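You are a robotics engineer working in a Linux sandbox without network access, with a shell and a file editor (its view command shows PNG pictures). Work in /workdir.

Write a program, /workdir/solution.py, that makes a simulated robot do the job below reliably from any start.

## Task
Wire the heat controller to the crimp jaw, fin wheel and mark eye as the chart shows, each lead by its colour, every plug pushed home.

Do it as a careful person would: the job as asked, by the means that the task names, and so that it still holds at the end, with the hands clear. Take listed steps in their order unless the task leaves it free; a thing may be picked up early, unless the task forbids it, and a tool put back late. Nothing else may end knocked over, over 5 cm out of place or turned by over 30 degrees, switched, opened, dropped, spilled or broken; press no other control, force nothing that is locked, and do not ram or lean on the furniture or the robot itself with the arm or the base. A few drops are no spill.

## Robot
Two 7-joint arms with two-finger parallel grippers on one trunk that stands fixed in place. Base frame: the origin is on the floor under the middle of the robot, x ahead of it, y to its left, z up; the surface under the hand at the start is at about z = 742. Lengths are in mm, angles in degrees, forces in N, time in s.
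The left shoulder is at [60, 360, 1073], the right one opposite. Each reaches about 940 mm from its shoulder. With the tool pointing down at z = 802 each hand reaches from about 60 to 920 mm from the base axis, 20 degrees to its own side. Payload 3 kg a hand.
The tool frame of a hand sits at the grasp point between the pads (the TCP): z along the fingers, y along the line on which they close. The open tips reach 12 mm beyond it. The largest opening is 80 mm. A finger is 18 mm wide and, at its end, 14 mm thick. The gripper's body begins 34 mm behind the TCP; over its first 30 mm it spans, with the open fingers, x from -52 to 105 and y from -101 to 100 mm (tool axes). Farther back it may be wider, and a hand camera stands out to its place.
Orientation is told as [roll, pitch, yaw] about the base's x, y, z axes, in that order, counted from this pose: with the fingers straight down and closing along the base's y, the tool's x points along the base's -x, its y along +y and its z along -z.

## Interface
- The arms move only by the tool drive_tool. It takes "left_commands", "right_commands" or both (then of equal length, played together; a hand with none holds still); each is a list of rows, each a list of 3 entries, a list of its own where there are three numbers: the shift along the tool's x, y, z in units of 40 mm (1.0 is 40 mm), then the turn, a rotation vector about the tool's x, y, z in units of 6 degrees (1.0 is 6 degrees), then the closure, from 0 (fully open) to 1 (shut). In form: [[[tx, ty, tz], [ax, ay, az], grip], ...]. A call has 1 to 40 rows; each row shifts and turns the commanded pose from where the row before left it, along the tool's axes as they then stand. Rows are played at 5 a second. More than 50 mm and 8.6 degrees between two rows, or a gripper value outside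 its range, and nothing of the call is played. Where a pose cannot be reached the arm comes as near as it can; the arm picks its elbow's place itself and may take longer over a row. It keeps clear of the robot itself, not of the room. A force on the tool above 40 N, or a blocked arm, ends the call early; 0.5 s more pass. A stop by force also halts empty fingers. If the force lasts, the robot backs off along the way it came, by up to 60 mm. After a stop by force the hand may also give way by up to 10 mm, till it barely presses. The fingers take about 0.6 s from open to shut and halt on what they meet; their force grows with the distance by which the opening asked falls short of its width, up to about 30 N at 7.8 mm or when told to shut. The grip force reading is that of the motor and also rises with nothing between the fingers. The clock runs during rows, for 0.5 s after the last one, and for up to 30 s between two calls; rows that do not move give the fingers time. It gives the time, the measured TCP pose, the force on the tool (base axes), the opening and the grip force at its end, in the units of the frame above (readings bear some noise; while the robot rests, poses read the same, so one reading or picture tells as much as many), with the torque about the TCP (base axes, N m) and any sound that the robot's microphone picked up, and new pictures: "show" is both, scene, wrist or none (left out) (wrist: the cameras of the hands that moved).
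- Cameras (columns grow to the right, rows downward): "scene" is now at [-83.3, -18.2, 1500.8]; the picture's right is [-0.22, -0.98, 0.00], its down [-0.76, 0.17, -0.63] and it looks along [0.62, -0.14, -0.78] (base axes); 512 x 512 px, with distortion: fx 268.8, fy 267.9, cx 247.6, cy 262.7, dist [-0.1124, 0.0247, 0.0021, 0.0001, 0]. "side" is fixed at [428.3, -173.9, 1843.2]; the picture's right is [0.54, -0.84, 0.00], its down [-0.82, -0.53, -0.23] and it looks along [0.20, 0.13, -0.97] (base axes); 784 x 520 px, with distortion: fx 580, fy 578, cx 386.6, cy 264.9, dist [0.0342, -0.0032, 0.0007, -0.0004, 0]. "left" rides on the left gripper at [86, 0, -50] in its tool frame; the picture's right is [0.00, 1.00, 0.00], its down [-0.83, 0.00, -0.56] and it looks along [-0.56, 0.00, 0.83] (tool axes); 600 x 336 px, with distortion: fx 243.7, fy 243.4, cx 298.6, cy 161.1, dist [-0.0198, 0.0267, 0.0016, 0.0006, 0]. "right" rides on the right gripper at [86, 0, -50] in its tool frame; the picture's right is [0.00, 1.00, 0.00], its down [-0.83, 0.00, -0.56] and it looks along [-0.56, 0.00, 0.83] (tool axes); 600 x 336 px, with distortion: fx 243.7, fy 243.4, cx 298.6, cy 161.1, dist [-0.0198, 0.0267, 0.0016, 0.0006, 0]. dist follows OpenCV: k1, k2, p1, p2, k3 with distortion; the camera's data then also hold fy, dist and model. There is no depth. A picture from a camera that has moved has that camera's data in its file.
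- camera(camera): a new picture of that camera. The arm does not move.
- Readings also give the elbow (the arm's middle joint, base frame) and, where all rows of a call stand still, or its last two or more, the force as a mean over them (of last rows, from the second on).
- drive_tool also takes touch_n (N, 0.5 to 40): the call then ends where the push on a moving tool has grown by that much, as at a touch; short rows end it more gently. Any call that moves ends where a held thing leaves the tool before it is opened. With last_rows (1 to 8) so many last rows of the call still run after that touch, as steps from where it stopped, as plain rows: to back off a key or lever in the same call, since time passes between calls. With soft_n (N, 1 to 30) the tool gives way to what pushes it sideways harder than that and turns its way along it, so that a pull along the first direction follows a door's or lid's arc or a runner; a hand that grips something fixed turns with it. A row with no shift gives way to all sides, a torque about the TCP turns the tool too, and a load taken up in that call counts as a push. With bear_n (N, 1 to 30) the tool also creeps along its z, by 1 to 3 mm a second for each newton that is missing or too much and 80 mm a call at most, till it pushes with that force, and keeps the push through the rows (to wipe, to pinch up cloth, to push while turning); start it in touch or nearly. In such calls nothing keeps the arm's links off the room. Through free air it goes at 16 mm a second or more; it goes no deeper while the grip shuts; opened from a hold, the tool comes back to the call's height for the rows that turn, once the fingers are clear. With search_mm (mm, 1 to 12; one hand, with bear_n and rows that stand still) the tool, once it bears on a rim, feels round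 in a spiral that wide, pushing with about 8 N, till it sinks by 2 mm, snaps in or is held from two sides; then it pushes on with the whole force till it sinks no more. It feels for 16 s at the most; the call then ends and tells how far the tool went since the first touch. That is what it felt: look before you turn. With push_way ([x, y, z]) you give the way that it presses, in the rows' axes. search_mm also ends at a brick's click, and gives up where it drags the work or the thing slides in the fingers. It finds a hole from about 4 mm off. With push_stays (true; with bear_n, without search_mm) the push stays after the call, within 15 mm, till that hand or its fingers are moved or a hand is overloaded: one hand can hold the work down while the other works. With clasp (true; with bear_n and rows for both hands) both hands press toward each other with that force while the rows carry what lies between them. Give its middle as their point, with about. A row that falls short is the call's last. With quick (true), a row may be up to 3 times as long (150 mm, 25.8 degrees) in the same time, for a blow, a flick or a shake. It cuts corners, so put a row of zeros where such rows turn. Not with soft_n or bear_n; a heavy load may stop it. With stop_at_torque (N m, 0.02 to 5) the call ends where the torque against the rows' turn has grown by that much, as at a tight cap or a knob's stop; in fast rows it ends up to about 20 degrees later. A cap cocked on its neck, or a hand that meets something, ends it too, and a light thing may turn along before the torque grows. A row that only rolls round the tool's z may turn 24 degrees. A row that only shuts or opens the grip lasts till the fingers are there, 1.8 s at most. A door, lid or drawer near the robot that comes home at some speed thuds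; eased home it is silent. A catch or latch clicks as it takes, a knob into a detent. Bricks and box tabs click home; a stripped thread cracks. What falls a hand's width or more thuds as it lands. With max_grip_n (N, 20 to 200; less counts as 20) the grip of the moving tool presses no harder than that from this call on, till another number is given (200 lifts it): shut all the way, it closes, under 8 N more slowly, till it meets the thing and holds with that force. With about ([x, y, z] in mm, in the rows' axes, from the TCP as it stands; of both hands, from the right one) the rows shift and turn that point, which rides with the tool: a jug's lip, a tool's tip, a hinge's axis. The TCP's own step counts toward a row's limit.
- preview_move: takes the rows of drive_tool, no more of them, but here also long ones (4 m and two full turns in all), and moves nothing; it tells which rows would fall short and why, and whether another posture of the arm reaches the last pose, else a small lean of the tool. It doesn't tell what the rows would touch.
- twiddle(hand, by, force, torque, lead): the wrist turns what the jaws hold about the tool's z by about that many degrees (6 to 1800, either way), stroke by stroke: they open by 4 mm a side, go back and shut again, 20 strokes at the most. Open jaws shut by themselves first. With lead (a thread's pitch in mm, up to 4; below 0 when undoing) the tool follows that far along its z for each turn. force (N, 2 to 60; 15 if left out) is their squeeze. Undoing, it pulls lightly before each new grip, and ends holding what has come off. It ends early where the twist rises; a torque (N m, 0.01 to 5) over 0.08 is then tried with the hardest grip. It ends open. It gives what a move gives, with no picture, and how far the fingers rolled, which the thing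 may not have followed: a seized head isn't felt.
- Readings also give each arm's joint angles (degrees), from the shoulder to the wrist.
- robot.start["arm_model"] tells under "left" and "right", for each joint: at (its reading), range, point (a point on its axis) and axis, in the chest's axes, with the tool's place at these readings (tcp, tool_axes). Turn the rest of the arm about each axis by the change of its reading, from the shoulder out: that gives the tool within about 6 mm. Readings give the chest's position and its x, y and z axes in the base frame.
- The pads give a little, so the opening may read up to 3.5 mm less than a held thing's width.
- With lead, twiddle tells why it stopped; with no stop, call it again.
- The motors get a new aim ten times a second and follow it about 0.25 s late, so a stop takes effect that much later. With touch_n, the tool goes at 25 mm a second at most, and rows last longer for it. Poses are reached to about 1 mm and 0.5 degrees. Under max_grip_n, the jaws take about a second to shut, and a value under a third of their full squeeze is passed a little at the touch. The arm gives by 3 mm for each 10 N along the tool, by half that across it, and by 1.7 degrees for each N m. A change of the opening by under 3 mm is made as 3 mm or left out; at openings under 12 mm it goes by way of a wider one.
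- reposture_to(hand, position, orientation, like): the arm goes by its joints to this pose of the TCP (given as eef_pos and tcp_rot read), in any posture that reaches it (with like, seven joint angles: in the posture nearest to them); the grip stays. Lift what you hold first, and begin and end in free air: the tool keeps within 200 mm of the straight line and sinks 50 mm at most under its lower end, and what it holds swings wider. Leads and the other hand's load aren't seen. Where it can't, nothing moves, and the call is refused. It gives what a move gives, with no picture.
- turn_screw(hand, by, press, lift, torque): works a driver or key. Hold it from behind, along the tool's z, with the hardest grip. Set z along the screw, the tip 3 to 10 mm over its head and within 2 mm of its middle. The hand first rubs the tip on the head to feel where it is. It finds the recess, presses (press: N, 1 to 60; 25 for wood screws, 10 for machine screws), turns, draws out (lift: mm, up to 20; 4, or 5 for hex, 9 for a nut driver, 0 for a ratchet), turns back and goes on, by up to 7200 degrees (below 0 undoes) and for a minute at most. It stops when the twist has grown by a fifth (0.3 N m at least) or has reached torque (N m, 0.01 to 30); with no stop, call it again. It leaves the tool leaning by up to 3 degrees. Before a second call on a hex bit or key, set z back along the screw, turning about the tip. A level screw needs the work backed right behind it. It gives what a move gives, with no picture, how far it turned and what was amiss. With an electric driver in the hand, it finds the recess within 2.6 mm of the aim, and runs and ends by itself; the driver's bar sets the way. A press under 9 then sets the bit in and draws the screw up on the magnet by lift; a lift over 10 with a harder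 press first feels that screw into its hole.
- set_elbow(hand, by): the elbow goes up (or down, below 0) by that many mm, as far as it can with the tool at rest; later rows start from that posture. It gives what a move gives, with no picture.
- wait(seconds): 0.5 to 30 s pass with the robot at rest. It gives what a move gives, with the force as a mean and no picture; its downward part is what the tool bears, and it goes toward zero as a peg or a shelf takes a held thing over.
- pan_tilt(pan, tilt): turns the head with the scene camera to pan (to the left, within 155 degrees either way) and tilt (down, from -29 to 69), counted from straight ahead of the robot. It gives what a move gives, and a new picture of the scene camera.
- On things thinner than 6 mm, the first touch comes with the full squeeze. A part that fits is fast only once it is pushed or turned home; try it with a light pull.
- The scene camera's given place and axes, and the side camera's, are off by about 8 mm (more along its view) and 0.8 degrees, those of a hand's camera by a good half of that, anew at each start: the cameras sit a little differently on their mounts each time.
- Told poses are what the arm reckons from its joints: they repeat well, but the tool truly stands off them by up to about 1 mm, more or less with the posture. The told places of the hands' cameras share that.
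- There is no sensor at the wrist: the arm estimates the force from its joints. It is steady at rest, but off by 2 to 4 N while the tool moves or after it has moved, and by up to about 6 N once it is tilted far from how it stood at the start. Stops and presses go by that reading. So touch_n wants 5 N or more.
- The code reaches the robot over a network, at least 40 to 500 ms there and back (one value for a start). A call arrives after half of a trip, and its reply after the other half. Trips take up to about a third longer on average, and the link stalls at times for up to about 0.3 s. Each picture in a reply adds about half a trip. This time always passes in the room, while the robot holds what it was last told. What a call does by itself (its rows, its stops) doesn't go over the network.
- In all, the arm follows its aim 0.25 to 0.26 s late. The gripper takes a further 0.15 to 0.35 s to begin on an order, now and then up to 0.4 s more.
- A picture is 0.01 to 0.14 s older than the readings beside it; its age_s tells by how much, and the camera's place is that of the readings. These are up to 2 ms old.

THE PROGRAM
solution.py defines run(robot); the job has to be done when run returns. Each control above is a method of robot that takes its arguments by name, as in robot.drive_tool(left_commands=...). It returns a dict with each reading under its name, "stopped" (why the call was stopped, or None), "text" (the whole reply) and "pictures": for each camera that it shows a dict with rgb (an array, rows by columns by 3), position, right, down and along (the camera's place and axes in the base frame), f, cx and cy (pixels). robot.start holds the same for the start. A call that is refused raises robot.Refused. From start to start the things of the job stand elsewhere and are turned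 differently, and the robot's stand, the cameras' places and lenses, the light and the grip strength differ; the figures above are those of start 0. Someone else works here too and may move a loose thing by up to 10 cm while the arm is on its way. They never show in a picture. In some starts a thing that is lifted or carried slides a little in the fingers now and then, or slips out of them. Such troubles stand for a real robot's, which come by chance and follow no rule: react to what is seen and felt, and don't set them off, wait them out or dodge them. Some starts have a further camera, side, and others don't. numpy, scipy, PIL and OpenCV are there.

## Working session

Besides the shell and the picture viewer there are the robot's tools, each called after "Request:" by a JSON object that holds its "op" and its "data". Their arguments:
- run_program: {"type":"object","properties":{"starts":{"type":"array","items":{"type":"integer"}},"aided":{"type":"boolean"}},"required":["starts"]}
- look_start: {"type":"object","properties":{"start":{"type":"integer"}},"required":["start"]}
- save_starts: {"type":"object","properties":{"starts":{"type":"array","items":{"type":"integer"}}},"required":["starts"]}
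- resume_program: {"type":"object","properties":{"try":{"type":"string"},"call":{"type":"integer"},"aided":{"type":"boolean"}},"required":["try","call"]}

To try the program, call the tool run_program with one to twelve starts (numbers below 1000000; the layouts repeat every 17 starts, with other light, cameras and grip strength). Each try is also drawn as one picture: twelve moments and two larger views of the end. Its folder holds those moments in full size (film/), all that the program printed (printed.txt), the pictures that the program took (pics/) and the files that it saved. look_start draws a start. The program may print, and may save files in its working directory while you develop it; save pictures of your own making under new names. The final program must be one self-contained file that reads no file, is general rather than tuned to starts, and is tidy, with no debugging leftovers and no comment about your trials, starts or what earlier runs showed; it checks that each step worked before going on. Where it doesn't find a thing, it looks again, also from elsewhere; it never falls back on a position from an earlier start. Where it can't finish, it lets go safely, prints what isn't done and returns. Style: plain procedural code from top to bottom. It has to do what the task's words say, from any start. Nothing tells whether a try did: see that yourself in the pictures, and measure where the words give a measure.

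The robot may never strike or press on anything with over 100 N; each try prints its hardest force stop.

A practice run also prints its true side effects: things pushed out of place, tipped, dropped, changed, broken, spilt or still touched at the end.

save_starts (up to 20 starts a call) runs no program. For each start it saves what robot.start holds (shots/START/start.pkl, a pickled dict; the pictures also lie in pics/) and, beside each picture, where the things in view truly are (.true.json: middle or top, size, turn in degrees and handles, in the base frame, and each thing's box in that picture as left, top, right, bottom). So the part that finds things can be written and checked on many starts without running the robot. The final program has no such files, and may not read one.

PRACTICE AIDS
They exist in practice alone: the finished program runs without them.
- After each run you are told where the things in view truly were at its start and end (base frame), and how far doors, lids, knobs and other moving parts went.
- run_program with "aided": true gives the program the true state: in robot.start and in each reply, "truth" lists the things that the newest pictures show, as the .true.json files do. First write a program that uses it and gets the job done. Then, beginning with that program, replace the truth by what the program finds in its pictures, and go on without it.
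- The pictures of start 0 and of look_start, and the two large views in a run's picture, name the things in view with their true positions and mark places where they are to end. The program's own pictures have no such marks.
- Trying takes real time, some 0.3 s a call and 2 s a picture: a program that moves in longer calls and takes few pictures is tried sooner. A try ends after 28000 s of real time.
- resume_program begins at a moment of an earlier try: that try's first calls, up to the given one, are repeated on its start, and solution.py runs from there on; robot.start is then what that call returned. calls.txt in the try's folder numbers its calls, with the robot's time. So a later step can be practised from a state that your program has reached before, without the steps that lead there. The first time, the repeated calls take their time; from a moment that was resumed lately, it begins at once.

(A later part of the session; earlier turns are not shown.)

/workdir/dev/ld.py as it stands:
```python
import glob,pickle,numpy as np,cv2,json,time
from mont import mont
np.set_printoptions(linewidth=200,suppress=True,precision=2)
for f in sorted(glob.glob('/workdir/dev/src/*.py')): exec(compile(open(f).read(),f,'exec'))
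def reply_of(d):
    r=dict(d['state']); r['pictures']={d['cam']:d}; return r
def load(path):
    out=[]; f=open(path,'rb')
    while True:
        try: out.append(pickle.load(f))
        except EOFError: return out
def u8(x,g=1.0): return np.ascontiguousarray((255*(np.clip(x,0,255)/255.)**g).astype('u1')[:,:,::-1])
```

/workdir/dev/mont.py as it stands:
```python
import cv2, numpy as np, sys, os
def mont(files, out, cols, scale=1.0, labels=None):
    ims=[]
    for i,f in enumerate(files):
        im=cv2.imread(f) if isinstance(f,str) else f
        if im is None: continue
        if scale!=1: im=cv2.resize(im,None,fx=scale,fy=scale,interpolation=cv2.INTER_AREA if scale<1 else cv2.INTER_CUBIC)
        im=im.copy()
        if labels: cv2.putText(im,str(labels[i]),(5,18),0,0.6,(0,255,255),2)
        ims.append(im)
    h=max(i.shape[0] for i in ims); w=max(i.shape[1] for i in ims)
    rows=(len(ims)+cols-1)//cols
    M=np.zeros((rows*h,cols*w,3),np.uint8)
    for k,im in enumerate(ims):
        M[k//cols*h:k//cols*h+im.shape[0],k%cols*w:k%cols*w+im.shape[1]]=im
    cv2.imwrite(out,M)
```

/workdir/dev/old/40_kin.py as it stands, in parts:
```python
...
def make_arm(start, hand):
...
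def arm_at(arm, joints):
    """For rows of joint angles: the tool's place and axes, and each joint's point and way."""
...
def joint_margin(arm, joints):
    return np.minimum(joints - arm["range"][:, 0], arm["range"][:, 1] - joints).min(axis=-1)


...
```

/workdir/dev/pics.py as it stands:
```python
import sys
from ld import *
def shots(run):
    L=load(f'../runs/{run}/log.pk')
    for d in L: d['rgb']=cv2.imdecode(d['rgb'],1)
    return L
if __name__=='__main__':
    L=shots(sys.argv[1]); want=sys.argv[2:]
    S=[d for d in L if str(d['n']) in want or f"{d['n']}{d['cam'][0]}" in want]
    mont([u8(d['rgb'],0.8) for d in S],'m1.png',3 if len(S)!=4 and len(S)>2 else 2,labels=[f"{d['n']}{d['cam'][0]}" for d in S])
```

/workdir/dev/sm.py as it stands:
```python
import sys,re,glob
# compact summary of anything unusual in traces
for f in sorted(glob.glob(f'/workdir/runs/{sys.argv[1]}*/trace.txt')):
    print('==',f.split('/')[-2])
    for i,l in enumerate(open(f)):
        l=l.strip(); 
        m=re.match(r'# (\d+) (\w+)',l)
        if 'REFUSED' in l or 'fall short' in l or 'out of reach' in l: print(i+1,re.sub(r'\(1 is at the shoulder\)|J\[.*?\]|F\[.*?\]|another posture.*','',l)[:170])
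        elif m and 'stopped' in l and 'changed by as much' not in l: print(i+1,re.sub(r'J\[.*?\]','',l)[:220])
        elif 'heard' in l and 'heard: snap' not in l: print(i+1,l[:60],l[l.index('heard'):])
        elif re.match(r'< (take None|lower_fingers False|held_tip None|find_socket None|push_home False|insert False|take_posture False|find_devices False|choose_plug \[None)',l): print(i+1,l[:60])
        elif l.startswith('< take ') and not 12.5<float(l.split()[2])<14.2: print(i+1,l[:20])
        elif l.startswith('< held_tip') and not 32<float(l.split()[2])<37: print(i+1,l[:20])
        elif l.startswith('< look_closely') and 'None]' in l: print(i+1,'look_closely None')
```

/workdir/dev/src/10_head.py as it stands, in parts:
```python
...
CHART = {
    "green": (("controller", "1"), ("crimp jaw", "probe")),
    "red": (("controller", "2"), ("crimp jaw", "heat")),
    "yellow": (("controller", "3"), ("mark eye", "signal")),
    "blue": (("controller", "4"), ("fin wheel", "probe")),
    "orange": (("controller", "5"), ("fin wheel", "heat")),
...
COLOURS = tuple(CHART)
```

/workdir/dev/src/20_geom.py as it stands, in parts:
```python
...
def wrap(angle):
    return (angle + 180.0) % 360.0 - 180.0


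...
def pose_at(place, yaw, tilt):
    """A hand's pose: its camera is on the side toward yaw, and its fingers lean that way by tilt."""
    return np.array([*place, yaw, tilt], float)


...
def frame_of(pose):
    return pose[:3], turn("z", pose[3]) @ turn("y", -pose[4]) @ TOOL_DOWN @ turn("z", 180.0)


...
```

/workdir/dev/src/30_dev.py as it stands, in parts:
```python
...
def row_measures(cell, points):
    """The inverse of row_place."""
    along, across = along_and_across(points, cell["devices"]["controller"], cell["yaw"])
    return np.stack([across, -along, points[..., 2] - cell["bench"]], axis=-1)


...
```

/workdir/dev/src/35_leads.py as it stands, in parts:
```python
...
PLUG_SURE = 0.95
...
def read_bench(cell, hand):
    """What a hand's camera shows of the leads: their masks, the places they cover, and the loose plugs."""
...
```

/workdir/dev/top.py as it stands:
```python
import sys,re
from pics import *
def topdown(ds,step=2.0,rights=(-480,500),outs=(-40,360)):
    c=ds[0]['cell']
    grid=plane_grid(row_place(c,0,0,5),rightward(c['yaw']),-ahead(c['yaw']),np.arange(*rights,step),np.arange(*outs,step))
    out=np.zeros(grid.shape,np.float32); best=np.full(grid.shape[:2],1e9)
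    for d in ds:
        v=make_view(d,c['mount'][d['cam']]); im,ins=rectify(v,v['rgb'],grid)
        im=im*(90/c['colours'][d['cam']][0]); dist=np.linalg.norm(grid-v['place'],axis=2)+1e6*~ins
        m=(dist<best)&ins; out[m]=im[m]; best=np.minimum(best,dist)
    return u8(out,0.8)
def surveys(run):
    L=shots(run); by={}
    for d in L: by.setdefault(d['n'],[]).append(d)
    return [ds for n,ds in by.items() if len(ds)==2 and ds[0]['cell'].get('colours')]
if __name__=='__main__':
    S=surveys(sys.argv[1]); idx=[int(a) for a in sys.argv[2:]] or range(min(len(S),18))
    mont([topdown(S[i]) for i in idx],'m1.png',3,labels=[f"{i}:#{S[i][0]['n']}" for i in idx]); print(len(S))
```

View /workdir/dev/m1.png

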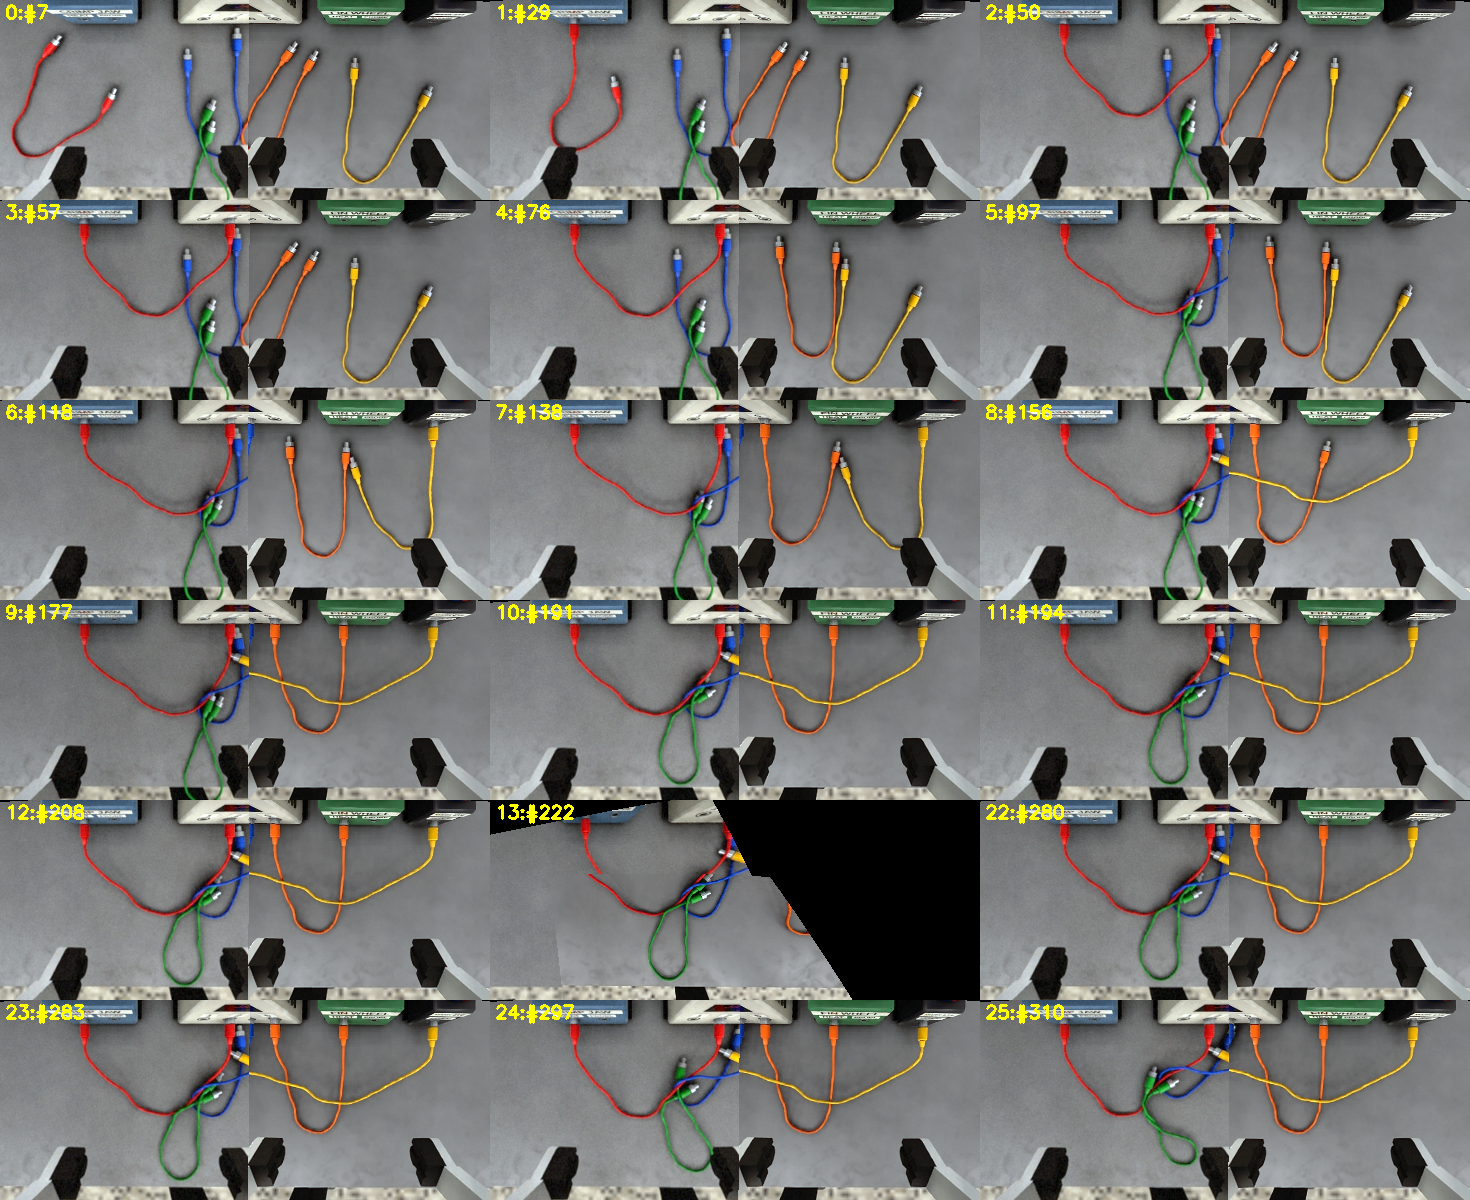

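```bash
cd /workdir/dev
cat > cal.py <<'E'
from top import *
import os
def truth_state(ds):
    c=ds[0]['cell']; out={k:[] for k in COLOURS}
    for t in ds[0]['truth']:
        if t['name'].endswith('plug'):
            r=row_measures(c,np.array(t['centre'],float)); out[t['name'].split()[0]].append(np.array([r[0],r[1],wrap(t['yaw']+90-c['yaw']),r[2]]))
    return out
T=[]
for run in sorted(os.listdir('../runs')):
    if not run.startswith(('007','008')): continue
    S=surveys(run); st=[truth_state(ds) for ds in S]
    for i in range(len(S)-1):
        new=set(S[i+1][0]['cell']['seated'])-set(S[i][0]['cell']['seated'])
        for col,socks in CHART.items():
            if new&set(socks) and len(set(S[i+1][0]['cell']['seated'])&set(socks))==1 and len(st[i][col])==2==len(st[i+1][col]):
                a,b=st[i][col],st[i+1][col]; k=0 if b[0][3]>b[1][3] else 1
                T.append((a[k],a[1-k],b[k],b[1-k]))
                print(run[4:],i,col[0],'first',a[k][:3].round(),'->',b[k][:2].round(),' second',a[1-k][:3].round(),'d',(b[1-k]-a[1-k])[:3].round())
pickle.dump(T,open('trans.pk','wb'))
E
python cal.py | sed 's/  */ /g; s/\. / /g; s/\.\]/]/g'
```

```text
start2 0 g first [-240 38 -1] -> [-246 18] second [-160 39 -1] d [0 0 0]
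start2 2 r first [-385 136 46] -> [-297 19] second [-303 91 23] d [ 4 -27 5]
start2 3 o first [ 65 120 2] -> [88 17] second [105 123 10] d [ 21 -53 1]
start2 5 b first [28 73 3] -> [259 17] second [-89 123 25] d [53 1 43]
start2 7 y first [425 155 -2] -> [363 16] second [318 111 2] d [-18 -30 0]
start6 0 g first [-163 103 -25] -> [-245 15] second [-92 136 -27] d [0 0 0]
start6 1 r first [-174 169 11] -> [-46 18] second [-275 161 20] d [-23 9 32]
start6 3 o first [247 41 30] -> [208 18] second [178 82 30] d [ -1 0 -13]
start6 5 b first [ 2 58 -6] -> [260 19] second [-125 31 23] d [167 64 12]
start0 0 g first [-247 33 -1] -> [-245 19] second [-101 59 -15] d [0 0 3]
start0 3 b first [ 4 71 -4] -> [43 17] second [56 88 -9] d [ 12 -18 13]
start0 19 y first [324 118 -48] -> [363 14] second [ 49 132 19] d [ 9 -3 33]
start0 23 r first [-357 140 62] -> [-297 18] second [-52 83 -68] d [ 0 0 -3]
start1 0 g first [-140 154 3] -> [-244 18] second [ 18 170 -20] d [ -6 18 -32]
start1 2 r first [-456 92 18] -> [-295 18] second [-304 122 4] d [ 14 -39 45]
start1 3 o first [188 67 16] -> [209 19] second [153 48 -20] d [0 0 0]
start1 6 y first [280 119 1] -> [366 18] second [177 140 13] d [-28 13 21]
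start1 8 b first [261 62 -23] -> [261 18] second [-14 82 49] d [2 2 2]
start11 1 r first [-223 173 -1] -> [-299 19] second [-160 158 14] d [ 8 -15 -58]
start11 3 o first [ 50 193 -11] -> [87 19] second [127 210 -17] d [ 70 -45 -36]
start11 4 g first [-110 171 29] -> [-93 18] second [ 9 180 11] d [ 34 -13 -50]
start11 7 b first [ -6 108 -34] -> [258 18] second [-74 64 -32] d [15 12 48]
start11 9 y first [346 92 38] -> [362 19] second [262 110 34] d [ -0 -1 -10]
start12 0 r first [-376 48 -39] -> [-296 20] second [-263 157 -29] d [ 34 -21 42]
start12 4 b first [-106 84 -0] -> [45 22] second [-8 44 -1] d [ 1 -1 6]
start12 5 y first [371 154 -27] -> [366 25] second [230 102 -4] d [ 1 -3 21]
start12 6 o first [101 59 5] -> [90 23] second [212 70 -3] d [ 0 -2 -8]
start13 0 g first [-129 136 -10] -> [-245 16] second [-99 104 20] d [ -2 -4 -41]
start13 2 r first [-375 105 36] -> [-296 16] second [-294 49 14] d [-0 -7 11]
start13 4 b first [-4 89 -8] -> [44 16] second [48 92 -4] d [ 9 -35 26]
start13 5 y first [375 139 11] -> [365 16] second [227 134 24] d [-3 -4 11]
start13 10 o first [174 82 7] -> [89 16] second [338 136 -20] d [ -3 -6 -37]
start3 0 g first [-86 48 2] -> [-91 17] second [-184 6 -13] d [0 0 1]
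start3 1 r first [-405 -14 -27] -> [-297 17] second [-339 100 -42] d [ 46 -34 76]
start3 2 o first [218 76 7] -> [208 18] second [86 89 32] d [-1 0 -3]
start3 4 y first [399 101 -15] -> [364 19] second [275 85 -26] d [-3 1 -6]
start3 10 b first [-23 118 1] -> [45 18] second [36 52 7] d [ 1 -0 22]
start5 0 g first [-249 44 10] -> [-244 21] second [-161 58 13] d [ 1 -1 -1]
start5 3 r first [-329 72 8] -> [-46 22] second [-363 105 -5] d [21 -3 60]
start5 4 o first [ 71 149 34] -> [89 22] second [137 105 34] d [ 0 -2 5]
start5 6 b first [-13 203 -56] -> [260 22] second [-109 83 -21] d [65 15 80]
start5 17 y first [125 84 -2] -> [-0 22] second [232 140 -11] d [ 7 -11 -23]
start7 0 g first [-78 32 -13] -> [-89 19] second [-196 44 18] d [0 0 0]
start7 1 r first [-391 105 37] -> [-295 20] second [-361 38 42] d [6 8 7]
start7 2 o first [175 122 18] -> [209 17] second [110 129 -9] d [-15 -7 9]
start7 4 b first [-50 105 35] -> [46 17] second [36 78 38] d [ 3 -5 4]
start7 5 y first [327 81 -33] -> [365 16] second [384 208 -51] d [ 28 -0 -22]
```

```bash
cd /workdir/dev; cat > t0.py <<'E'
from top import *
runs=sys.argv[2:]; k=int(sys.argv[1])
mont([topdown(surveys(r)[k],rights=(-520,480),outs=(-60,400)) for r in runs],'m1.png',3,labels=runs)
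E
python t0.py 0 007_start2 007_start6 008_start0 008_start1 008_start3 008_start5 008_start7 008_start11 008_start12
```

```text
(no output)
```

View /workdir/dev/m1.png

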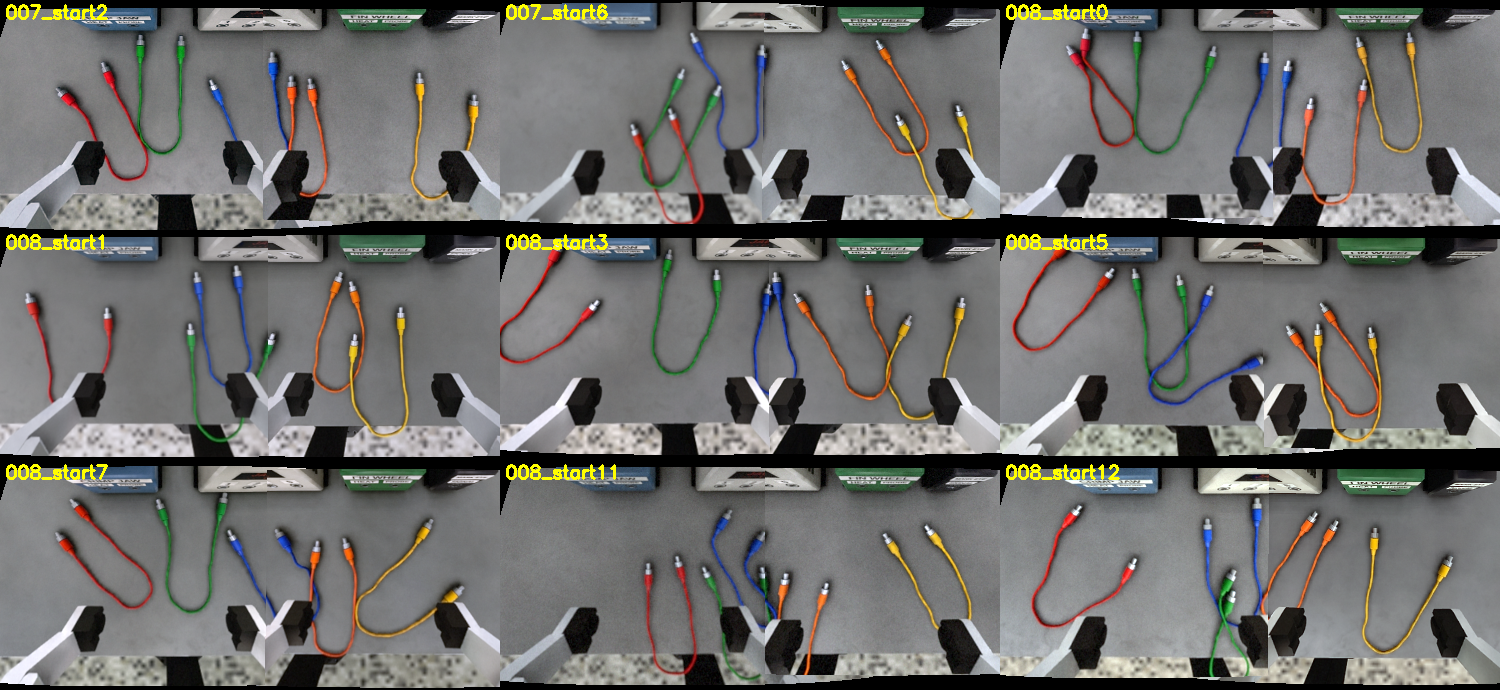

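```bash
cd /workdir/dev; sed -i 's/{sys.argv\[1\]}\*/{sys.argv[1]}/' sm.py; python sm.py 008_start5 | cut -c1-150 | tail -32 | head -24; grep -n "reposture\|repos" ../runs/008_start5/trace.txt | cut -c1-200 | head -4; grep -A3 -n "^ > look_closely  right y" ../runs/008_start5/trace.txt | tail -5 | cut -c1-220
```

```text
442 # 182 preview right hand would fall short: row 2, 3, 4, 5, 6 (row 2: joint 6 at its end ; short by 15.0 mm and 2.0 degrees; 
468 # 194 drive 426.5 l [559.8,399.7,990.5,15.0,21.9]  o80.0  r [617.9,-340.9,844.9,-14.4,21.3]  o80.0  right hand out of reach, approached as far as 
483 # 200 preview right hand would fall short: row 4, 5, 6, 7, 8, 9, 10, 11, 12, 13, 14 (row 4: joint 3, 6 at its end ; short by 7.0 mm and 10.0 degre
484 # 201 preview right hand would fall short: row 4, 5, 6, 7 (row 4: joint 1, 3, 6 at its end ; short by 6.0 mm and 6.0 degrees; 
515 # 215 preview right hand would fall short: row 2, 3, 4, 5, 6, 7, 8, 9 (row 2: joint 3, 6 at its end ; short by 4.0 mm and 3.0 degrees; 
519 # 216 preview right hand would fall short: row 4, 5, 6, 7, 8, 9, 10, 11, 12 (row 4: joint 3, 6 at its end ; short by 14.0 mm and 17.0 degrees; 
520 # 217 preview right hand would fall short: row 4, 5, 6, 7, 8, 9, 10, 11, 12 (row 4: joint 3, 6 at its end ; short by 15.0 mm and 17.0 degrees; 
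531 < take 3.30 cpu0.2
539 # 229 drive 510.1 l [582.8,302.1,979.8,8.1,22.0]  o80.0  r [580.0,-229.2,916.8,-14.1,20.3]  o79.5  right hand out of reach, approached as far as t
541 # 231 drive 515.4 r [578.7,-228.9,917.1,-14.1,20.7]  o79.5  right hand out of reach, approached as far as the arm can: row 2 (row 2: joint 5, 6 at
612 # 258 preview left hand would fall short: row 5, 6, 7, 8, 9, 10, 11, 12, 13, 14, 15, 16 (row 5: joint 2, 7 at its end ; short by 8.0 mm and 14.0 d
623 < take 3.30 cpu0.2
755 < lower_fingers False cpu0.0
756 < take None cpu0.1
782 < take 3.40 cpu0.1
808 < lower_fingers False cpu0.0
809 < take None cpu0.1
825 # 348 preview right hand would fall short: row 5, 6, 7, 8, 9, 10, 11, 12, 13, 14, 15, 16 (row 5: joint 2, 7 at its end ; short by 9.0 mm and 15.0 
826 # 349 preview right hand would fall short: row 6, 7, 8, 9, 10, 11, 12, 13, 14, 15, 16 (row 6: joint 7 at its end ; short by 18.0 mm and 23.0 degre
837 < take 3.80 cpu0.1
863 < lower_fingers False cpu0.0
864 < take None cpu0.1
886 < lower_fingers False cpu0.0
887 < take None cpu0.1
8:   # 5 repos 26.8 l [660.3,-24.1,969.5,-14.0,29.9] F[-0.6,-0.1,1.8] o80.0 J[-28,66,81,104,-96,62,-112]
11:   # 6 repos 31.7 r [560.3,-422.2,969.8,-13.9,30.0] F[-0.3,-1.5,1.2] o80.0 J[-103,70,97,146,-100,62,-114]
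543:   # 232 repos 519.8 r [560.5,-421.1,944.9,-14.2,21.8] F[-0.5,-1.5,0.3] o79.5 J[-101,32,89,143,-72,32,-121]
--
966: > look_closely  right y<585,-522,-62;1.30>
967-   # 408 drive 923.4 r [532.1,-498.5,845.1,-13.7,36.2] F[-3.3,-1.2,1.2] o80.0 J[-112,82,75,147,-131,54,-116]
968- < look_closely [sight(y<586,-523,-62;1.34>),y<586,-523,-62;1.34>] cpu0.1
969- > free_spot  y<585,-522,-62;1.30> [mark eye,signal]
```

```bash
cd /workdir/dev; for s in 0 1 7 11 12; do echo == $s; grep -n -B2 "passed its limit\|blocked" ../runs/008_start$s/trace.txt | grep -v "true in" | sed 's/stops so far: [0-9]*, the hardest at//; s/(the readings.*//' | cut -c1-260 | head -6; done
```

```text
== 0
863-   < lay_down None cpu0.0
864- < shift_plug False cpu0.4
865: # 376 drive 837.0 l [562.9,395.3,1003.1,14.7,22.0] F[0.0,-1.8,1.0] o80.1 J[-103,47,102,142,-74,51,-120] r [564.1,-45.5,866.6,152.6,17.8] F[17.5,8.4,-11.2] o22.2 J[-19,43,52,109,-22,54,70]  62 N stopped in row 4 (right hand): the force on the tool passed i
--
869-   # 379 reposture_to REFUSED it found no way there; nothing moved
870- < take_posture False cpu0.0
== 1
745-   # 297 reposture_to REFUSED it found no way there; nothing moved
746- < take_posture False cpu0.0
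747: # 298 drive 586.1 r [672.4,220.8,922.4,-7.2,35.7] F[-0.4,1.4,0.5] o79.9 J[52,58,-8,58,-31,47,-106]  40 N stopped in row 3 (right hand): the force on the tool passed its limit at 40 N 
== 7
624-   # 262 drive 515.6 r [702.1,127.8,835.7,-24.9,20.2] F[-0.4,1.4,-1.2] o15.1 J[23,68,34,56,-57,63,-92]
625- < shift_plug False cpu0.2
626: # 263 drive 519.5 l [666.1,10.6,953.9,-9.3,24.8] F[-1.0,-1.8,1.5] o80.1 J[-21,44,60,104,-71,46,-115] r [655.4,-190.0,954.1,-17.1,18.1] F[-0.4,-1.7,0.2] o80.1 J[-28,22,47,119,-45,38,-114]  40 N stopped in row 17 (right hand): the force on the tool passed i
== 11
== 12
547-   < lay_down None cpu0.0
548- < shift_plug True cpu0.2
549: # 222 drive 425.4 l [579.7,354.1,996.7,11.1,22.0] F[0.7,2.7,2.6] o79.9 J[-92,59,100,138,-82,62,-116] r [578.5,160.3,920.6,-0.5,-0.2] F[0.7,-1.6,-0.3] o79.5 J[3,68,71,74,-63,79,-108]  40 N stopped in row 5 (left hand): the force on the tool passed its limi
550: # 223 drive 427.1 l [597.5,331.5,990.9,8.3,21.4] F[1.6,-2.4,2.2] o79.9 J[-87,59,96,135,-82,59,-118] left hand out of reach, approached as far as the arm can: row 4 (row 4: the arm would meet the other arm; short by 9.0 mm and 1.0 degrees)  52 N stopped in
```

```bash
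cd /workdir/dev; sed -n '738,757p;876,888p;964,975p' ../runs/008_start5/trace.txt | grep -v "merge_s" | cut -c1-250; tail -1 ../runs/008_start5/trace.txt | cut -c1-500; cat old/40_kin.py | head -80
```

```text
 < plug_in True cpu0.5
 # 313 drive 683.9 l [661.0,-24.1,943.9,-13.9,22.0] F[0.1,-0.7,1.1] o79.6 J[-18,50,63,100,-72,51,-120] r [560.9,-421.9,945.3,-14.2,22.1] F[-0.8,-2.9,1.4] o80.0 J[-100,53,92,142,-86,50,-117]
 > choose_plug 
 < choose_plug [y<554,-439,-48;1.29>,[mark eye,signal]] cpu0.0
 # 314 drive 688.3 l [560.6,401.0,989.2,15.0,21.9] F[0.2,-0.8,1.4] o79.6 J[-107,35,101,143,-67,39,-123]
 > look_closely  right y<554,-439,-48;1.29>
   # 315 drive 690.5 r [498.6,-417.1,845.1,-14.3,36.1] F[-0.9,-1.4,2.5] o80.0 J[-102,56,76,154,-132,45,-88]
 < look_closely [sight(y<555,-439,-48;1.32>),y<555,-439,-48;1.32>] cpu0.2
 # 316 preview every row is in reach
 > plug_in  right y<555,-439,-48;1.32> [mark eye,signal]
   > take  right y<555,-439,-48;1.32> [550.7, -434.7, 746.3, -48.1, 45.0] 21.00
     # 317 drive 695.0 r [551.6,-435.3,771.6,-48.1,45.0] F[-0.2,-0.5,1.7] o21.1 J[-77,66,66,142,-136,78,-54]
     # 318 drive 696.2 r [551.6,-435.5,762.7,-47.1,45.0] F[-0.9,-0.5,3.5] o21.1 J[-76,66,64,142,-138,78,-53]
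     > lower_fingers  right [550.9, -435.0, 746.3, -47.0, 45.0] False
       # 319 drive 698.6 r [552.0,-435.6,748.5,-47.2,45.2] F[0.1,-2.1,5.3] o21.1 J[-75,67,62,141,-140,78,-52] stopped in row 6 (right hand): the force on the tool changed by as much as was asked; the commanded pose now lies on the row's line, as far 
     < lower_fingers False cpu0.0
   < take None cpu0.1
   # 320 drive 699.6 r [552.0,-435.6,748.5,-47.3,45.2] F[0.2,-2.2,5.3] o21.1 J[-75,67,62,141,-140,78,-52]
 < look_closely [sight(y<586,-524,-65;1.34>),y<586,-524,-65;1.34>] cpu0.1
 > free_spot  y<585,-523,-65;1.29> [mark eye,signal]
 < free_spot [589.1, -529.8, 737.3] cpu0.0
 > shift_plug  right y<586,-524,-65;1.34> [589.1, -529.8, 737.3]
   # 373 preview every row is in reach
   > take  right y<586,-524,-65;1.34> [549.9, -425.4, 744.7, -69.9, 20.0] 15.00 {place:[549.9, -425.4, 737.3],yaw:-69.88,distance:106.00}
     # 374 drive 834.7 r [550.2,-425.8,770.1,-69.9,20.2] F[-2.1,-2.2,-0.5] o15.4 J[-82,81,75,134,-111,84,-55]
     # 375 drive 835.9 r [550.3,-425.9,761.3,-69.9,20.2] F[-1.6,-2.7,0.0] o15.4 J[-82,82,74,134,-112,84,-55]
     > lower_fingers  right [550.0, -425.4, 744.7, -69.9, 20.0] True
       # 376 drive 838.2 r [550.7,-425.9,748.1,-69.9,20.2] F[-2.3,-3.7,2.0] o15.4 J[-81,82,72,133,-114,83,-55] stopped in row 8 (right hand): the force on the tool changed by as much as was asked; the commanded pose now lies on the row's line, as far
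     < lower_fingers False cpu0.0
   < take None cpu0.1
   # 377 drive 839.1 r [550.6,-426.0,748.1,-69.9,20.2] F[-2.1,-3.4,1.9] o15.3 J[-81,82,72,133,-114,83,-55]
 < choose_plug [y<585,-522,-62;1.30>,[mark eye,signal]] cpu0.0
 # 407 drive 921.2 l [558.7,400.5,990.8,14.9,22.2] F[1.0,-0.4,1.0] o79.6 J[-113,26,106,145,-58,32,-128]
 > look_closely  right y<585,-522,-62;1.30>
   # 408 drive 923.4 r [532.1,-498.5,845.1,-13.7,36.2] F[-3.3,-1.2,1.2] o80.0 J[-112,82,75,147,-131,54,-116]
 < look_closely [sight(y<586,-523,-62;1.34>),y<586,-523,-62;1.34>] cpu0.1
 > free_spot  y<585,-522,-62;1.30> [mark eye,signal]
 < free_spot [589.1, -529.8, 737.3] cpu0.0
 > shift_plug  right y<586,-523,-62;1.34> [589.1, -529.8, 737.3]
   # 409 preview every row is in reach
   > take  right y<586,-523,-62;1.34> [546.2, -425.2, 744.7, -72.3, 20.0] 15.00 {place:[546.2, -425.2, 737.3],yaw:-72.28,distance:106.00}
     # 410 drive 928.5 r [546.7,-424.6,770.8,-71.9,20.1] F[-2.0,-0.1,-1.5] o14.8 J[-82,82,75,134,-111,85,-53]
     # 411 drive 929.8 r [547.8,-424.6,761.9,-71.9,20.1] F[-1.7,-0.5,1.2] o14.8 J[-82,82,74,134,-112,85,-53]
 {devices:{controller:[740.1, -239.8, 772.9],crimp jaw:[808.5, 23.6, 771.3],fin wheel:[678.7, -468.1, 776.3],mark eye:[647.4, -594.3, 775.8]},yaw:-14.06,bench:730.25,felt:{left:730.70,right:729.80},mount:{right:[-0.3, -2.8, 6.6],left:[-4.1, 1.5, -4.5]},colours:{left:[[62.0, 57.5, 51.599998474121094],2.00],right:[[67.0, 59.900001525878906, 56.099998474121094],-1.00]}}


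# ---------------------------------------------------------------- the arms' postures

def make_arm(start, hand):
    model = start["arm_model"][hand]
    chest, chest_axes = np.array(start["chest position"]), np.array(start["chest axes"])
    ways = np.array(model["axis"]) @ chest_axes
    ways /= np.linalg.norm(ways, axis=1, keepdims=True)
    return {"at": np.array(model["at"]), "range": np.array(model["range"]), "ways": ways,
            "cross": [np.cross(np.eye(3), way) for way in ways],
            "points": chest + np.array(model["point"]) @ chest_axes,
            "place": chest + np.array(model["tcp"]) @ chest_axes,
            "axes": (np.array(model["tool_axes"]) @ chest_axes).T}


def arm_at(arm, joints):
    """For rows of joint angles: the tool's place and axes, and each joint's point and way."""
    rotation, shift = np.tile(np.eye(3), (len(joints), 1, 1)), np.zeros((len(joints), 3))
    points, ways = [], []
    for index, (point, way, cross) in enumerate(zip(arm["points"], arm["ways"], arm["cross"])):
        points.append(rotation @ point + shift)
        ways.append(rotation @ way)
        angle = np.radians(joints[:, index] - arm["at"][index])[:, None, None]
        rotation = rotation @ (np.eye(3) + np.sin(angle) * cross + (1 - np.cos(angle)) * (cross @ cross))
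        shift = points[-1] - rotation @ point
    return rotation @ arm["place"] + shift, rotation @ arm["axes"], np.stack(points, 1), np.stack(ways, 1)


def joint_margin(arm, joints):
    return np.minimum(joints - arm["range"][:, 0], arm["range"][:, 1] - joints).min(axis=-1)


def solve_arm(arm, place, axes, joints, rounds):
    """Postures near the given ones that reach a pose and shun the joints' ends, and how far each misses."""
    low, high = arm["range"].T
    for count in range(rounds + 1):
        tool, tool_turn, points, ways = arm_at(arm, joints)
        twist = Rotation.from_matrix(axes @ tool_turn.transpose(0, 2, 1)).as_rotvec()
        error = np.concatenate([(place - tool) / 300.0, twist], axis=1)[..., None]
        if count == rounds:
            return joints, 300.0 * np.linalg.norm(error[..., 0], axis=1)
        slopes = np.concatenate([np.cross(ways, tool[:, None] - points) / 300.0, ways], axis=2).transpose(0, 2, 1)
        inverse = slopes.transpose(0, 2, 1) @ np.linalg.inv(slopes @ slopes.transpose(0, 2, 1) + 1e-3 * np.eye(6))
        shun = 0.5 * (np.exp((low - joints) / 15.0) - np.exp((joints - high) / 15.0))[..., None] * (count < rounds - 3)
        change = (inverse @ (error - slopes @ shun) + shun)[..., 0]
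        change *= np.minimum(1.0, 0.4 / np.maximum(np.abs(change).max(axis=1, keepdims=True), 1e-9))
        joints = np.clip(joints + np.degrees(change), low, high)
```

```bash
cd /workdir/dev; cat > det.py <<'E'
from top import *
import os
PLUG_SURE_=PLUG_SURE
import ld; ld.PLUG_SURE=0.4
def sight_of(d):
    c=dict(d['cell']); c['reply']=reply_of(d); return read_bench(c,d['cam'])
miss=[];true=[];false=[]
for run in sorted(os.listdir('../runs')):
    if not run.startswith(('007','008')): continue
    seen=set()
    for i,ds in enumerate(surveys(run)):
        c=ds[0]['cell']; T=[t for t in ds[0]['truth'] if t['name'].endswith('plug') and t['centre'][2]<c['bench']+30]
        key=tuple((t['name'],round(t['centre'][0]/5),round(t['centre'][1]/5)) for t in T)
        if key in seen: continue
        seen.add(key)
        P=[p for d in ds for p in sight_of(d)['plugs']]; used=set()
        for t in T:
            m=[(p['score'],k) for k,p in enumerate(P) if p['colour']==t['name'].split()[0] and np.linalg.norm(p['place'][:2]-t['centre'][:2])<13 and abs(wrap(t['yaw']+90-p['yaw']))<25]
            used|={k for _,k in m}; s=max(m)[0] if m else 0; true.append(s)
            if s<0.95: miss.append((run[4:],i,t['name'][0],*row_measures(c,np.array(t['centre'],float)).round().astype(int).tolist(),round(s,2)))
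        for k,p in enumerate(P):
            if k not in used: false.append((round(p['score'],2),run[4:],i,p['colour'][0],*row_measures(c,p['place']).round().astype(int).tolist()[:2],round(p['yaw'])))
print(len(true),np.histogram(true,[0,.4,.6,.8,.95,1.1,1.2,2])[0]); 
u={}
for m in miss: u.setdefault((m[0],m[2],m[3]//20,m[4]//20),m)
print(list(u.values())); print(np.histogram([f[0] for f in false],[0,.4,.6,.8,.95,1.1,1.2,2])[0]); print(sorted(false)[::-1][:14])
E
time python det.py | sed "s/[',]//g; s/np.float64//g"
```

```text
786 [ 19   2   8  17  38  53 649]
[(start6 12 y 173 197 8 (0.94)) (start0 5 o 102 153 7 (0.91)) (start0 8 o 97 149 7 (0.92)) (start0 12 o 80 131 7 (0.62)) (start0 18 y 324 118 7 0) (start0 21 o 35 171 7 (0.87)) (start0 25 o 110 89 7 0) (start1 25 r -289 83 7 0) (start11 4 g 9 180 6 (0.83)) (start11 6 g 43 168 6 (0.87)) (start12 5 g -66 166 8 0) (start12 10 g -56 150 7 (0.94)) (start12 10 g -59 126 9 0) (start12 13 g -65 151 7 (0.89)) (start12 13 y -1 75 17 0) (start12 13 b 0 38 7 0) (start12 24 g -100 100 10 (0.89)) (start13 15 b 181 84 23 0) (start13 17 b 290 151 7 0) (start13 18 b 340 137 8 0) (start13 19 b 338 136 8 0) (start5 8 y 230 144 8 0) (start7 1 y 383 208 7 (0.9)) (start7 14 b 86 354 0 0)]
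[  0  21 282  59   6   3   6]
[((1.31) start13 15 b 179 84 25) ((1.3) start13 17 b 290 150 -10) ((1.29) start13 19 b 338 137 -26) ((1.29) start13 18 b 340 137 -28) ((1.21) start7 15 b 88 345 157) ((1.21) start7 14 b 89 344 157) ((1.15) start7 16 b 84 347 152) ((1.14) start12 9 y 1 77 68) ((1.1) start12 8 y -16 77 41) ((1.03) start2 4 o 123 95 170) ((1.02) start7 13 b 84 324 135) ((1.02) start13 5 b 67 59 -14) ((1.0) start13 6 b 67 59 -15) ((0.98) start13 13 b 5 165 148)]
real	1m1.729s
user	1m0.997s
sys	0m1.845s
```

```bash
cd /workdir/dev; cat > cal2.py <<'E'
import pickle,numpy as np
T=pickle.load(open('trans.pk','rb'))
z=lambda a:-a[1]-1j*a[0]; unit=lambda v:v/(abs(v)+1e-9); hd=lambda a:np.exp(1j*np.radians(a[2]))
def pred(a,b,goal,LEG,give,it,gain,steps=6):
    A,B=z(a),z(b); bend=(A-LEG*hd(a)+B-LEG*hd(b))/2
    for _ in range(6):
        bend=A+LEG*unit(bend-A); bend=B+LEG*unit(bend-B)
    h0=unit(B-bend)
    for p in np.linspace(A,z(goal),steps+1)[1:]:
        for _ in range(it):
            bend=p+LEG*unit(bend-p); miss=(LEG-abs(bend-B))*unit(bend-B); bend+=miss*(1-give); B-=miss*give
    return B,gain*np.degrees(np.angle(unit(B-bend)/h0))
res=[]
for LEG in (205,220,235):
  for give in (0,.03,.06,.1,.15,.25,.4):
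    for it in (2,4,10):
      for gain in (.7,1,1.3):
        e=[];y=[]
        for a,b,g,b2 in T:
            B,dy=pred(a,b,g,LEG,give,it,gain); e.append(abs(B-z(b2))); y.append(abs(dy-((b2[2]-b[2]+180)%360-180)))
        res.append((round(np.mean(e)+np.mean(y),1),LEG,give,it,gain,np.percentile(e,[50,90,100]).round(),np.percentile(y,[50,90,100]).round()))
res.sort(key=lambda r:r[0])
for r in res[:6]: print(r)
print('none',np.percentile([abs(z(b)-z(b2)) for a,b,g,b2 in T],[50,90,100]),np.percentile([abs(b2[2]-b[2]) for a,b,g,b2 in T],[50,90,100]))
E
python cal2.py
```

```text
(np.float64(36.2), 235, 0.06, 2, 0.7, array([ 10.,  37., 181.]), array([12., 27., 95.]))
(np.float64(36.4), 220, 0.06, 2, 0.7, array([  9.,  39., 180.]), array([13., 27., 96.]))
(np.float64(36.5), 235, 0.03, 2, 0.7, array([  8.,  43., 180.]), array([13., 27., 97.]))
(np.float64(36.9), 205, 0.06, 2, 0.7, array([  9.,  40., 179.]), array([11., 31., 97.]))
(np.float64(37.0), 220, 0.03, 2, 0.7, array([  7.,  44., 180.]), array([12., 29., 98.]))
(np.float64(37.5), 205, 0.1, 2, 0.7, array([ 11.,  40., 179.]), array([12., 28., 96.]))
none [  9.21954446  54.53537611 179.04747974] [12.  48.8 80. ]
```

```bash
cd /workdir/dev; cat > k4.py <<'E'
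from ld import *
exec(open('old/40_kin.py').read().split('def postures')[0] if 'def postures' in open('old/40_kin.py').read() else open('old/40_kin.py').read())
st=pickle.load(open('../shots/0/start.pkl','rb')); arm=make_arm(st,'right'); print(arm['range'].T)
rng=np.random.default_rng(0); lo,hi=arm['range'].T
def sols(pose,n=260):
    place,axes=frame_of(pose); J=rng.uniform(lo+10,hi-10,(n,7)); J[:,1]=np.abs(J[:,1])
    for _ in range(45):
        tool,tt,P,W=arm_at(arm,J); tw=Rotation.from_matrix(axes@tt.transpose(0,2,1)).as_rotvec()
        e=np.concatenate([(place-tool)/300,tw],1)[...,None]; S=np.concatenate([np.cross(W,tool[:,None]-P)/300,W],2).transpose(0,2,1)
        ch=(S.transpose(0,2,1)@np.linalg.solve(S@S.transpose(0,2,1)+1e-3*np.eye(6),e))[...,0]
        ch*=np.minimum(1,.4/np.maximum(abs(ch).max(1,keepdims=True),1e-9)); J=np.clip(J+np.degrees(ch),lo,hi)
    ok=300*np.linalg.norm(e[...,0],axis=1)<1; J=J[ok]; E=P[ok,3]; Wr=P[ok,5]; S0=P[ok,1]
    side=np.cross(Wr-S0,E-S0)[:,2]  # <0: elbow on the right (outer)
    return J,E,side,joint_margin(arm,J)
if __name__=='__main__':
  tilt=float(sys.argv[1]) if len(sys.argv)>1 else 45
  for x in (500,560,640,740):
    for y in (-580,-460,-360,-240,-100,60):
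        s=f'{x} {y:5d} '
        for yaw in (-70,-35,0,35,70):
            J,E,side,m=sols(pose_at((x,y,758),yaw,tilt)); o=side<0
            f=lambda k:f'{m[k].max():2.0f}' if k.any() else ' .'
            s+='| '+' '.join(f(o&(abs(E[:,2]-z)<35)) for z in (1040,1110,1180,1250))+' i'+f(~o)
        print(s)
E
sed -i '1i import sys' k4.py; time python k4.py
```

```text
[[-164.  -99. -164.    6. -164.  -33. -209.]
 [ 164.   99.  164.  174.  164.  179.  119.]]
500  -580 | 15 26 33 36 i43|  5  7  8  8 i 7| 17 17  4 14 i26|  0  8 34 41 i41|  .  . 43 52 i54
500  -460 | 13 23 31 32 i35|  4 10 14 17 i16|  7  5  .  . i 8| 16 30 31 38 i33| 12 15 34 37 i41
500  -360 | 13 24 34 35 i35|  9 17 23 25 i31|  0  0  .  . i 0|  9 21  0 25 i30|  .  5 27 33 i35
500  -240 | 12 23 40 43 i42| 14 26 29 31 i38|  3  6  9 11 i 6| 11  6  0  . i16|  5 12 26 36 i34
500  -100 | 13 27 44 58 i57| 13 28 43 45 i45| 13 19 25 31 i32|  8  7  5  0 i 8| 15 28 24 44 i41
500    60 | 10 31 46  . i46| 13 29 47 54 i55| 13 27 43 58 i59| 11 17 18 17 i17| 13 25 14 35 i35
560  -580 | 13 28 40 47 i50| 10 12 14 14 i12| 15 18  7 19 i26|  0  6 37 50 i50| 14 27 45 59 i59
560  -460 | 14 26 41 43 i44|  9 14 19 23 i21| 10  8  5  . i11| 15 28 28 45 i42| 10 27 38 49 i51
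560  -360 | 13 24 42 45 i45| 14 21 28 34 i37|  6  6  5  3 i 6| 14 21  4 28 i37|  .  4 38 43 i45
560  -240 | 13 28 38 52 i51| 13 27 34 41 i45|  7 11 13 13 i 9| 14 15  5  6 i21|  0 10 32 44 i44
560  -100 | 13 28 46 56 i56| 12 27 43 54 i54| 15 21 26 32 i32| 13 12  9  1 i13| 15 29 31 52 i51
560    60 | 13 34 40  . i40| 11 30 48 51 i51| 13 29 47 55 i55| 13 21 21 18 i21| 16 30 35 48 i47
640  -580 | 14 29 45 58 i58| 14 20 23 23 i17| 17 22 14 27 i30|  . 13 44 58 i58| 14 30 48 51 i51
640  -460 | 12 28 44 58 i58| 15 22 25 32 i31| 15 16 11  4 i17| 16 19 34 56 i55| 15 29 45 57 i57
640  -360 | 14 27 45 59 i59| 13 26 33 45 i45| 11 13 12  7 i13| 18 27 32 46 i44|  2 13 43 59 i59
640  -240 | 14 27 46 56 i56| 14 29 44 56 i57| 13 17 18 18 i16| 11 22 12 28 i30|  .  1 43 58 i58
640  -100 | 14 30 48  . i48| 14 28 44 56 i56|  7 24 32 36 i36| 15 21 15  9 i22| 11  9 40 57 i57
640    60 | 22 27  .  . i27| 14 33 43  . i43| 15 31 48  . i48| 14 29 28  . i28| 18 23 48  . i48
740  -580 | 15 30 47  . i47| 14 31 41  . i40| 17 31 40  . i42|  . 27 47  . i47| 17 35 37  . i37
740  -460 | 14 30 49  . i49| 14 28 41 46 i49| 15 26 22  . i27|  9  3 47 51 i51| 16 32 45  . i45
740  -360 | 14 29 48  . i48| 14 30 47 52 i52| 16 23 23  . i23| 12 28 43 52 i52|  . 30 48  . i48
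740  -240 | 15 31 44  . i44| 14 28 48 51 i51| 13 25 28  . i25| 18 30 42 47 i47|  1 26 49  . i49
740  -100 | 16 33  .  . i33| 11 32 45  . i45| 14 31 46  . i46| 18 32 40  . i40|  . 29 45  . i46
740    60 |  .  .  .  . i .| 20 28  .  . i28| 17 36  .  . i36| 20 29  .  . i29|  1 36  .  . i35
real	0m8.979s
user	0m8.883s
sys	0m0.060s
```

```bash
cd /workdir/dev; cat > pf.py <<'E'
import sys,glob,re
# causes of failed plug_in / shift_plug
for f in sorted(glob.glob(f'/workdir/runs/{sys.argv[1]}/trace.txt')):
    L=open(f).read().split('\n'); s=None
    for i,l in enumerate(L):
        if l.startswith(' > plug_in'): s=i
        if l.startswith(' < plug_in False'):
            seg=L[s:i]; ev=[x.strip().split(' cpu')[0][2:] for x in seg if re.match(r'\s*< (take|lower_fingers F|held_tip|find_socket N|push_home|insert)',x)]
            st=[re.search(r'(stopped in row.*|out of reach.*)',x).group(1)[:95] for x in seg if re.search('stopped in row|out of reach',x)]
            print(f.split('/')[-2][4:],next(x.split()[1] for x in seg if x.strip().startswith('#')),L[s][11:52],ev,st[:1])
E
python pf.py '008*'; cat > ms.py <<'E'
import glob,re,numpy as np
A=[]
for f in glob.glob('/workdir/runs/00[78]*/trace.txt'):
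    L=[l for l in open(f).read().split('\n') if 'true in' not in l]
    g=lambda l:np.array(eval(re.search(r'\[[-\d., ]+\]',l).group(0)))
    for i,l in enumerate(L):
        if '> push_home' in l:
            e=g(l); yaw=np.radians(e[3]); r=np.array([np.sin(yaw),-np.cos(yaw),0]); mouth=g(L[i-2]); near=g(L[i-1]); first=g(L[i+1])
            A.append([(near[:3]-mouth)@r,near[2]-mouth[2]-9,(first[:3]-e[:3])@r,first[2]-e[2]])
A=np.array(A); print(len(A),A.mean(0).round(2),A.std(0).round(2)); print(np.corrcoef(A.T).round(2))
E
python ms.py
```

```text
start0 53  right o<569,-240,-14;1.32> [controller,5 ['take None'] []
start0 116  left r<732,193,-18;1.25> [controller,2] ['take 14.10', 'held_tip 34.00', 'push_home False', 'insert False'] []
start0 148  right o<621,-308,-6;1.32> [fin wheel,hea ['take None'] []
start0 169  left r<605,-163,-74;1.26> [controller,2] ['take 14.30', 'held_tip 34.00', 'push_home False', 'insert False'] []
start0 318  right o<640,-255,-9;1.33> [controller,5] ['take None'] []
start0 386  right o<640,-255,-9;1.32> [controller,5] ['take None'] []
start0 393  right o<640,-254,-9;1.32> [controller,5] ['take None'] []
start1 114  right b<743,-21,1;1.33> [fin wheel,probe ['take 13.50', 'held_tip 34.75', 'push_home False', 'insert False'] []
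start1 152  right y<606,-202,28;1.33> [controller,3] ['take 13.60', 'held_tip 31.50', 'push_home False', 'insert False'] ['stopped in row 7 (right hand): the force on the tool changed by as much as was asked; the comma']
start1 277  right y<670,-220,-19;1.33> [controller,3 ['take 13.20', 'held_tip 45.75', 'push_home False', 'insert False'] []
start11 11  right g<590,-68,12;1.34> [crimp jaw,prob ['take 13.80'] ['stopped in row 9 (right hand): the force on the tool changed by as much as was asked; the comma']
start12 54  right o<700,-73,-36;1.33> [controller,5] ['take None'] []
start12 61  right o<683,-116,-30;1.33> [fin wheel,he ['take 13.90', 'held_tip 35.00', 'push_home False', 'insert False'] ['stopped in row 8 (right hand): the force on the tool changed by as much as was asked; the comma']
start12 142  right y<668,-206,16;1.33> [controller,3] ['take 13.90', 'held_tip 33.50', 'push_home False', 'insert False'] ['stopped in row 8 (right hand): the force on the tool changed by as much as was asked; the comma']
start13 33  right g<664,-163,-32;1.35> [controller,1 ['take 13.50', 'held_tip 31.00', 'push_home False', 'insert False'] ['stopped in row 10 (right hand): the force on the tool changed by as much as was asked; the comm']
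start13 170  right o<627,-433,-0;1.19> [controller,5] ['take 13.50'] ['stopped in row 5 (right hand): the held thing left the tool; the commanded pose is now the meas']
start13 241  right b<633,-285,-22;1.21> [fin wheel,pr ['take 13.50'] ['stopped in row 10 (right hand): the force on the tool changed by as much as was asked; the comm']
start5 317  right y<555,-439,-48;1.32> [mark eye,sig ['lower_fingers False', 'take None'] ['stopped in row 6 (right hand): the force on the tool changed by as much as was asked; the comma']
88 [ 0.07  0.02  0.08 -0.04] [0.51 0.61 0.63 0.6 ]
[[1.   0.17 0.72 0.11]
 [0.17 1.   0.09 0.72]
 [0.72 0.09 1.   0.11]
 [0.11 0.72 0.11 1.  ]]
```

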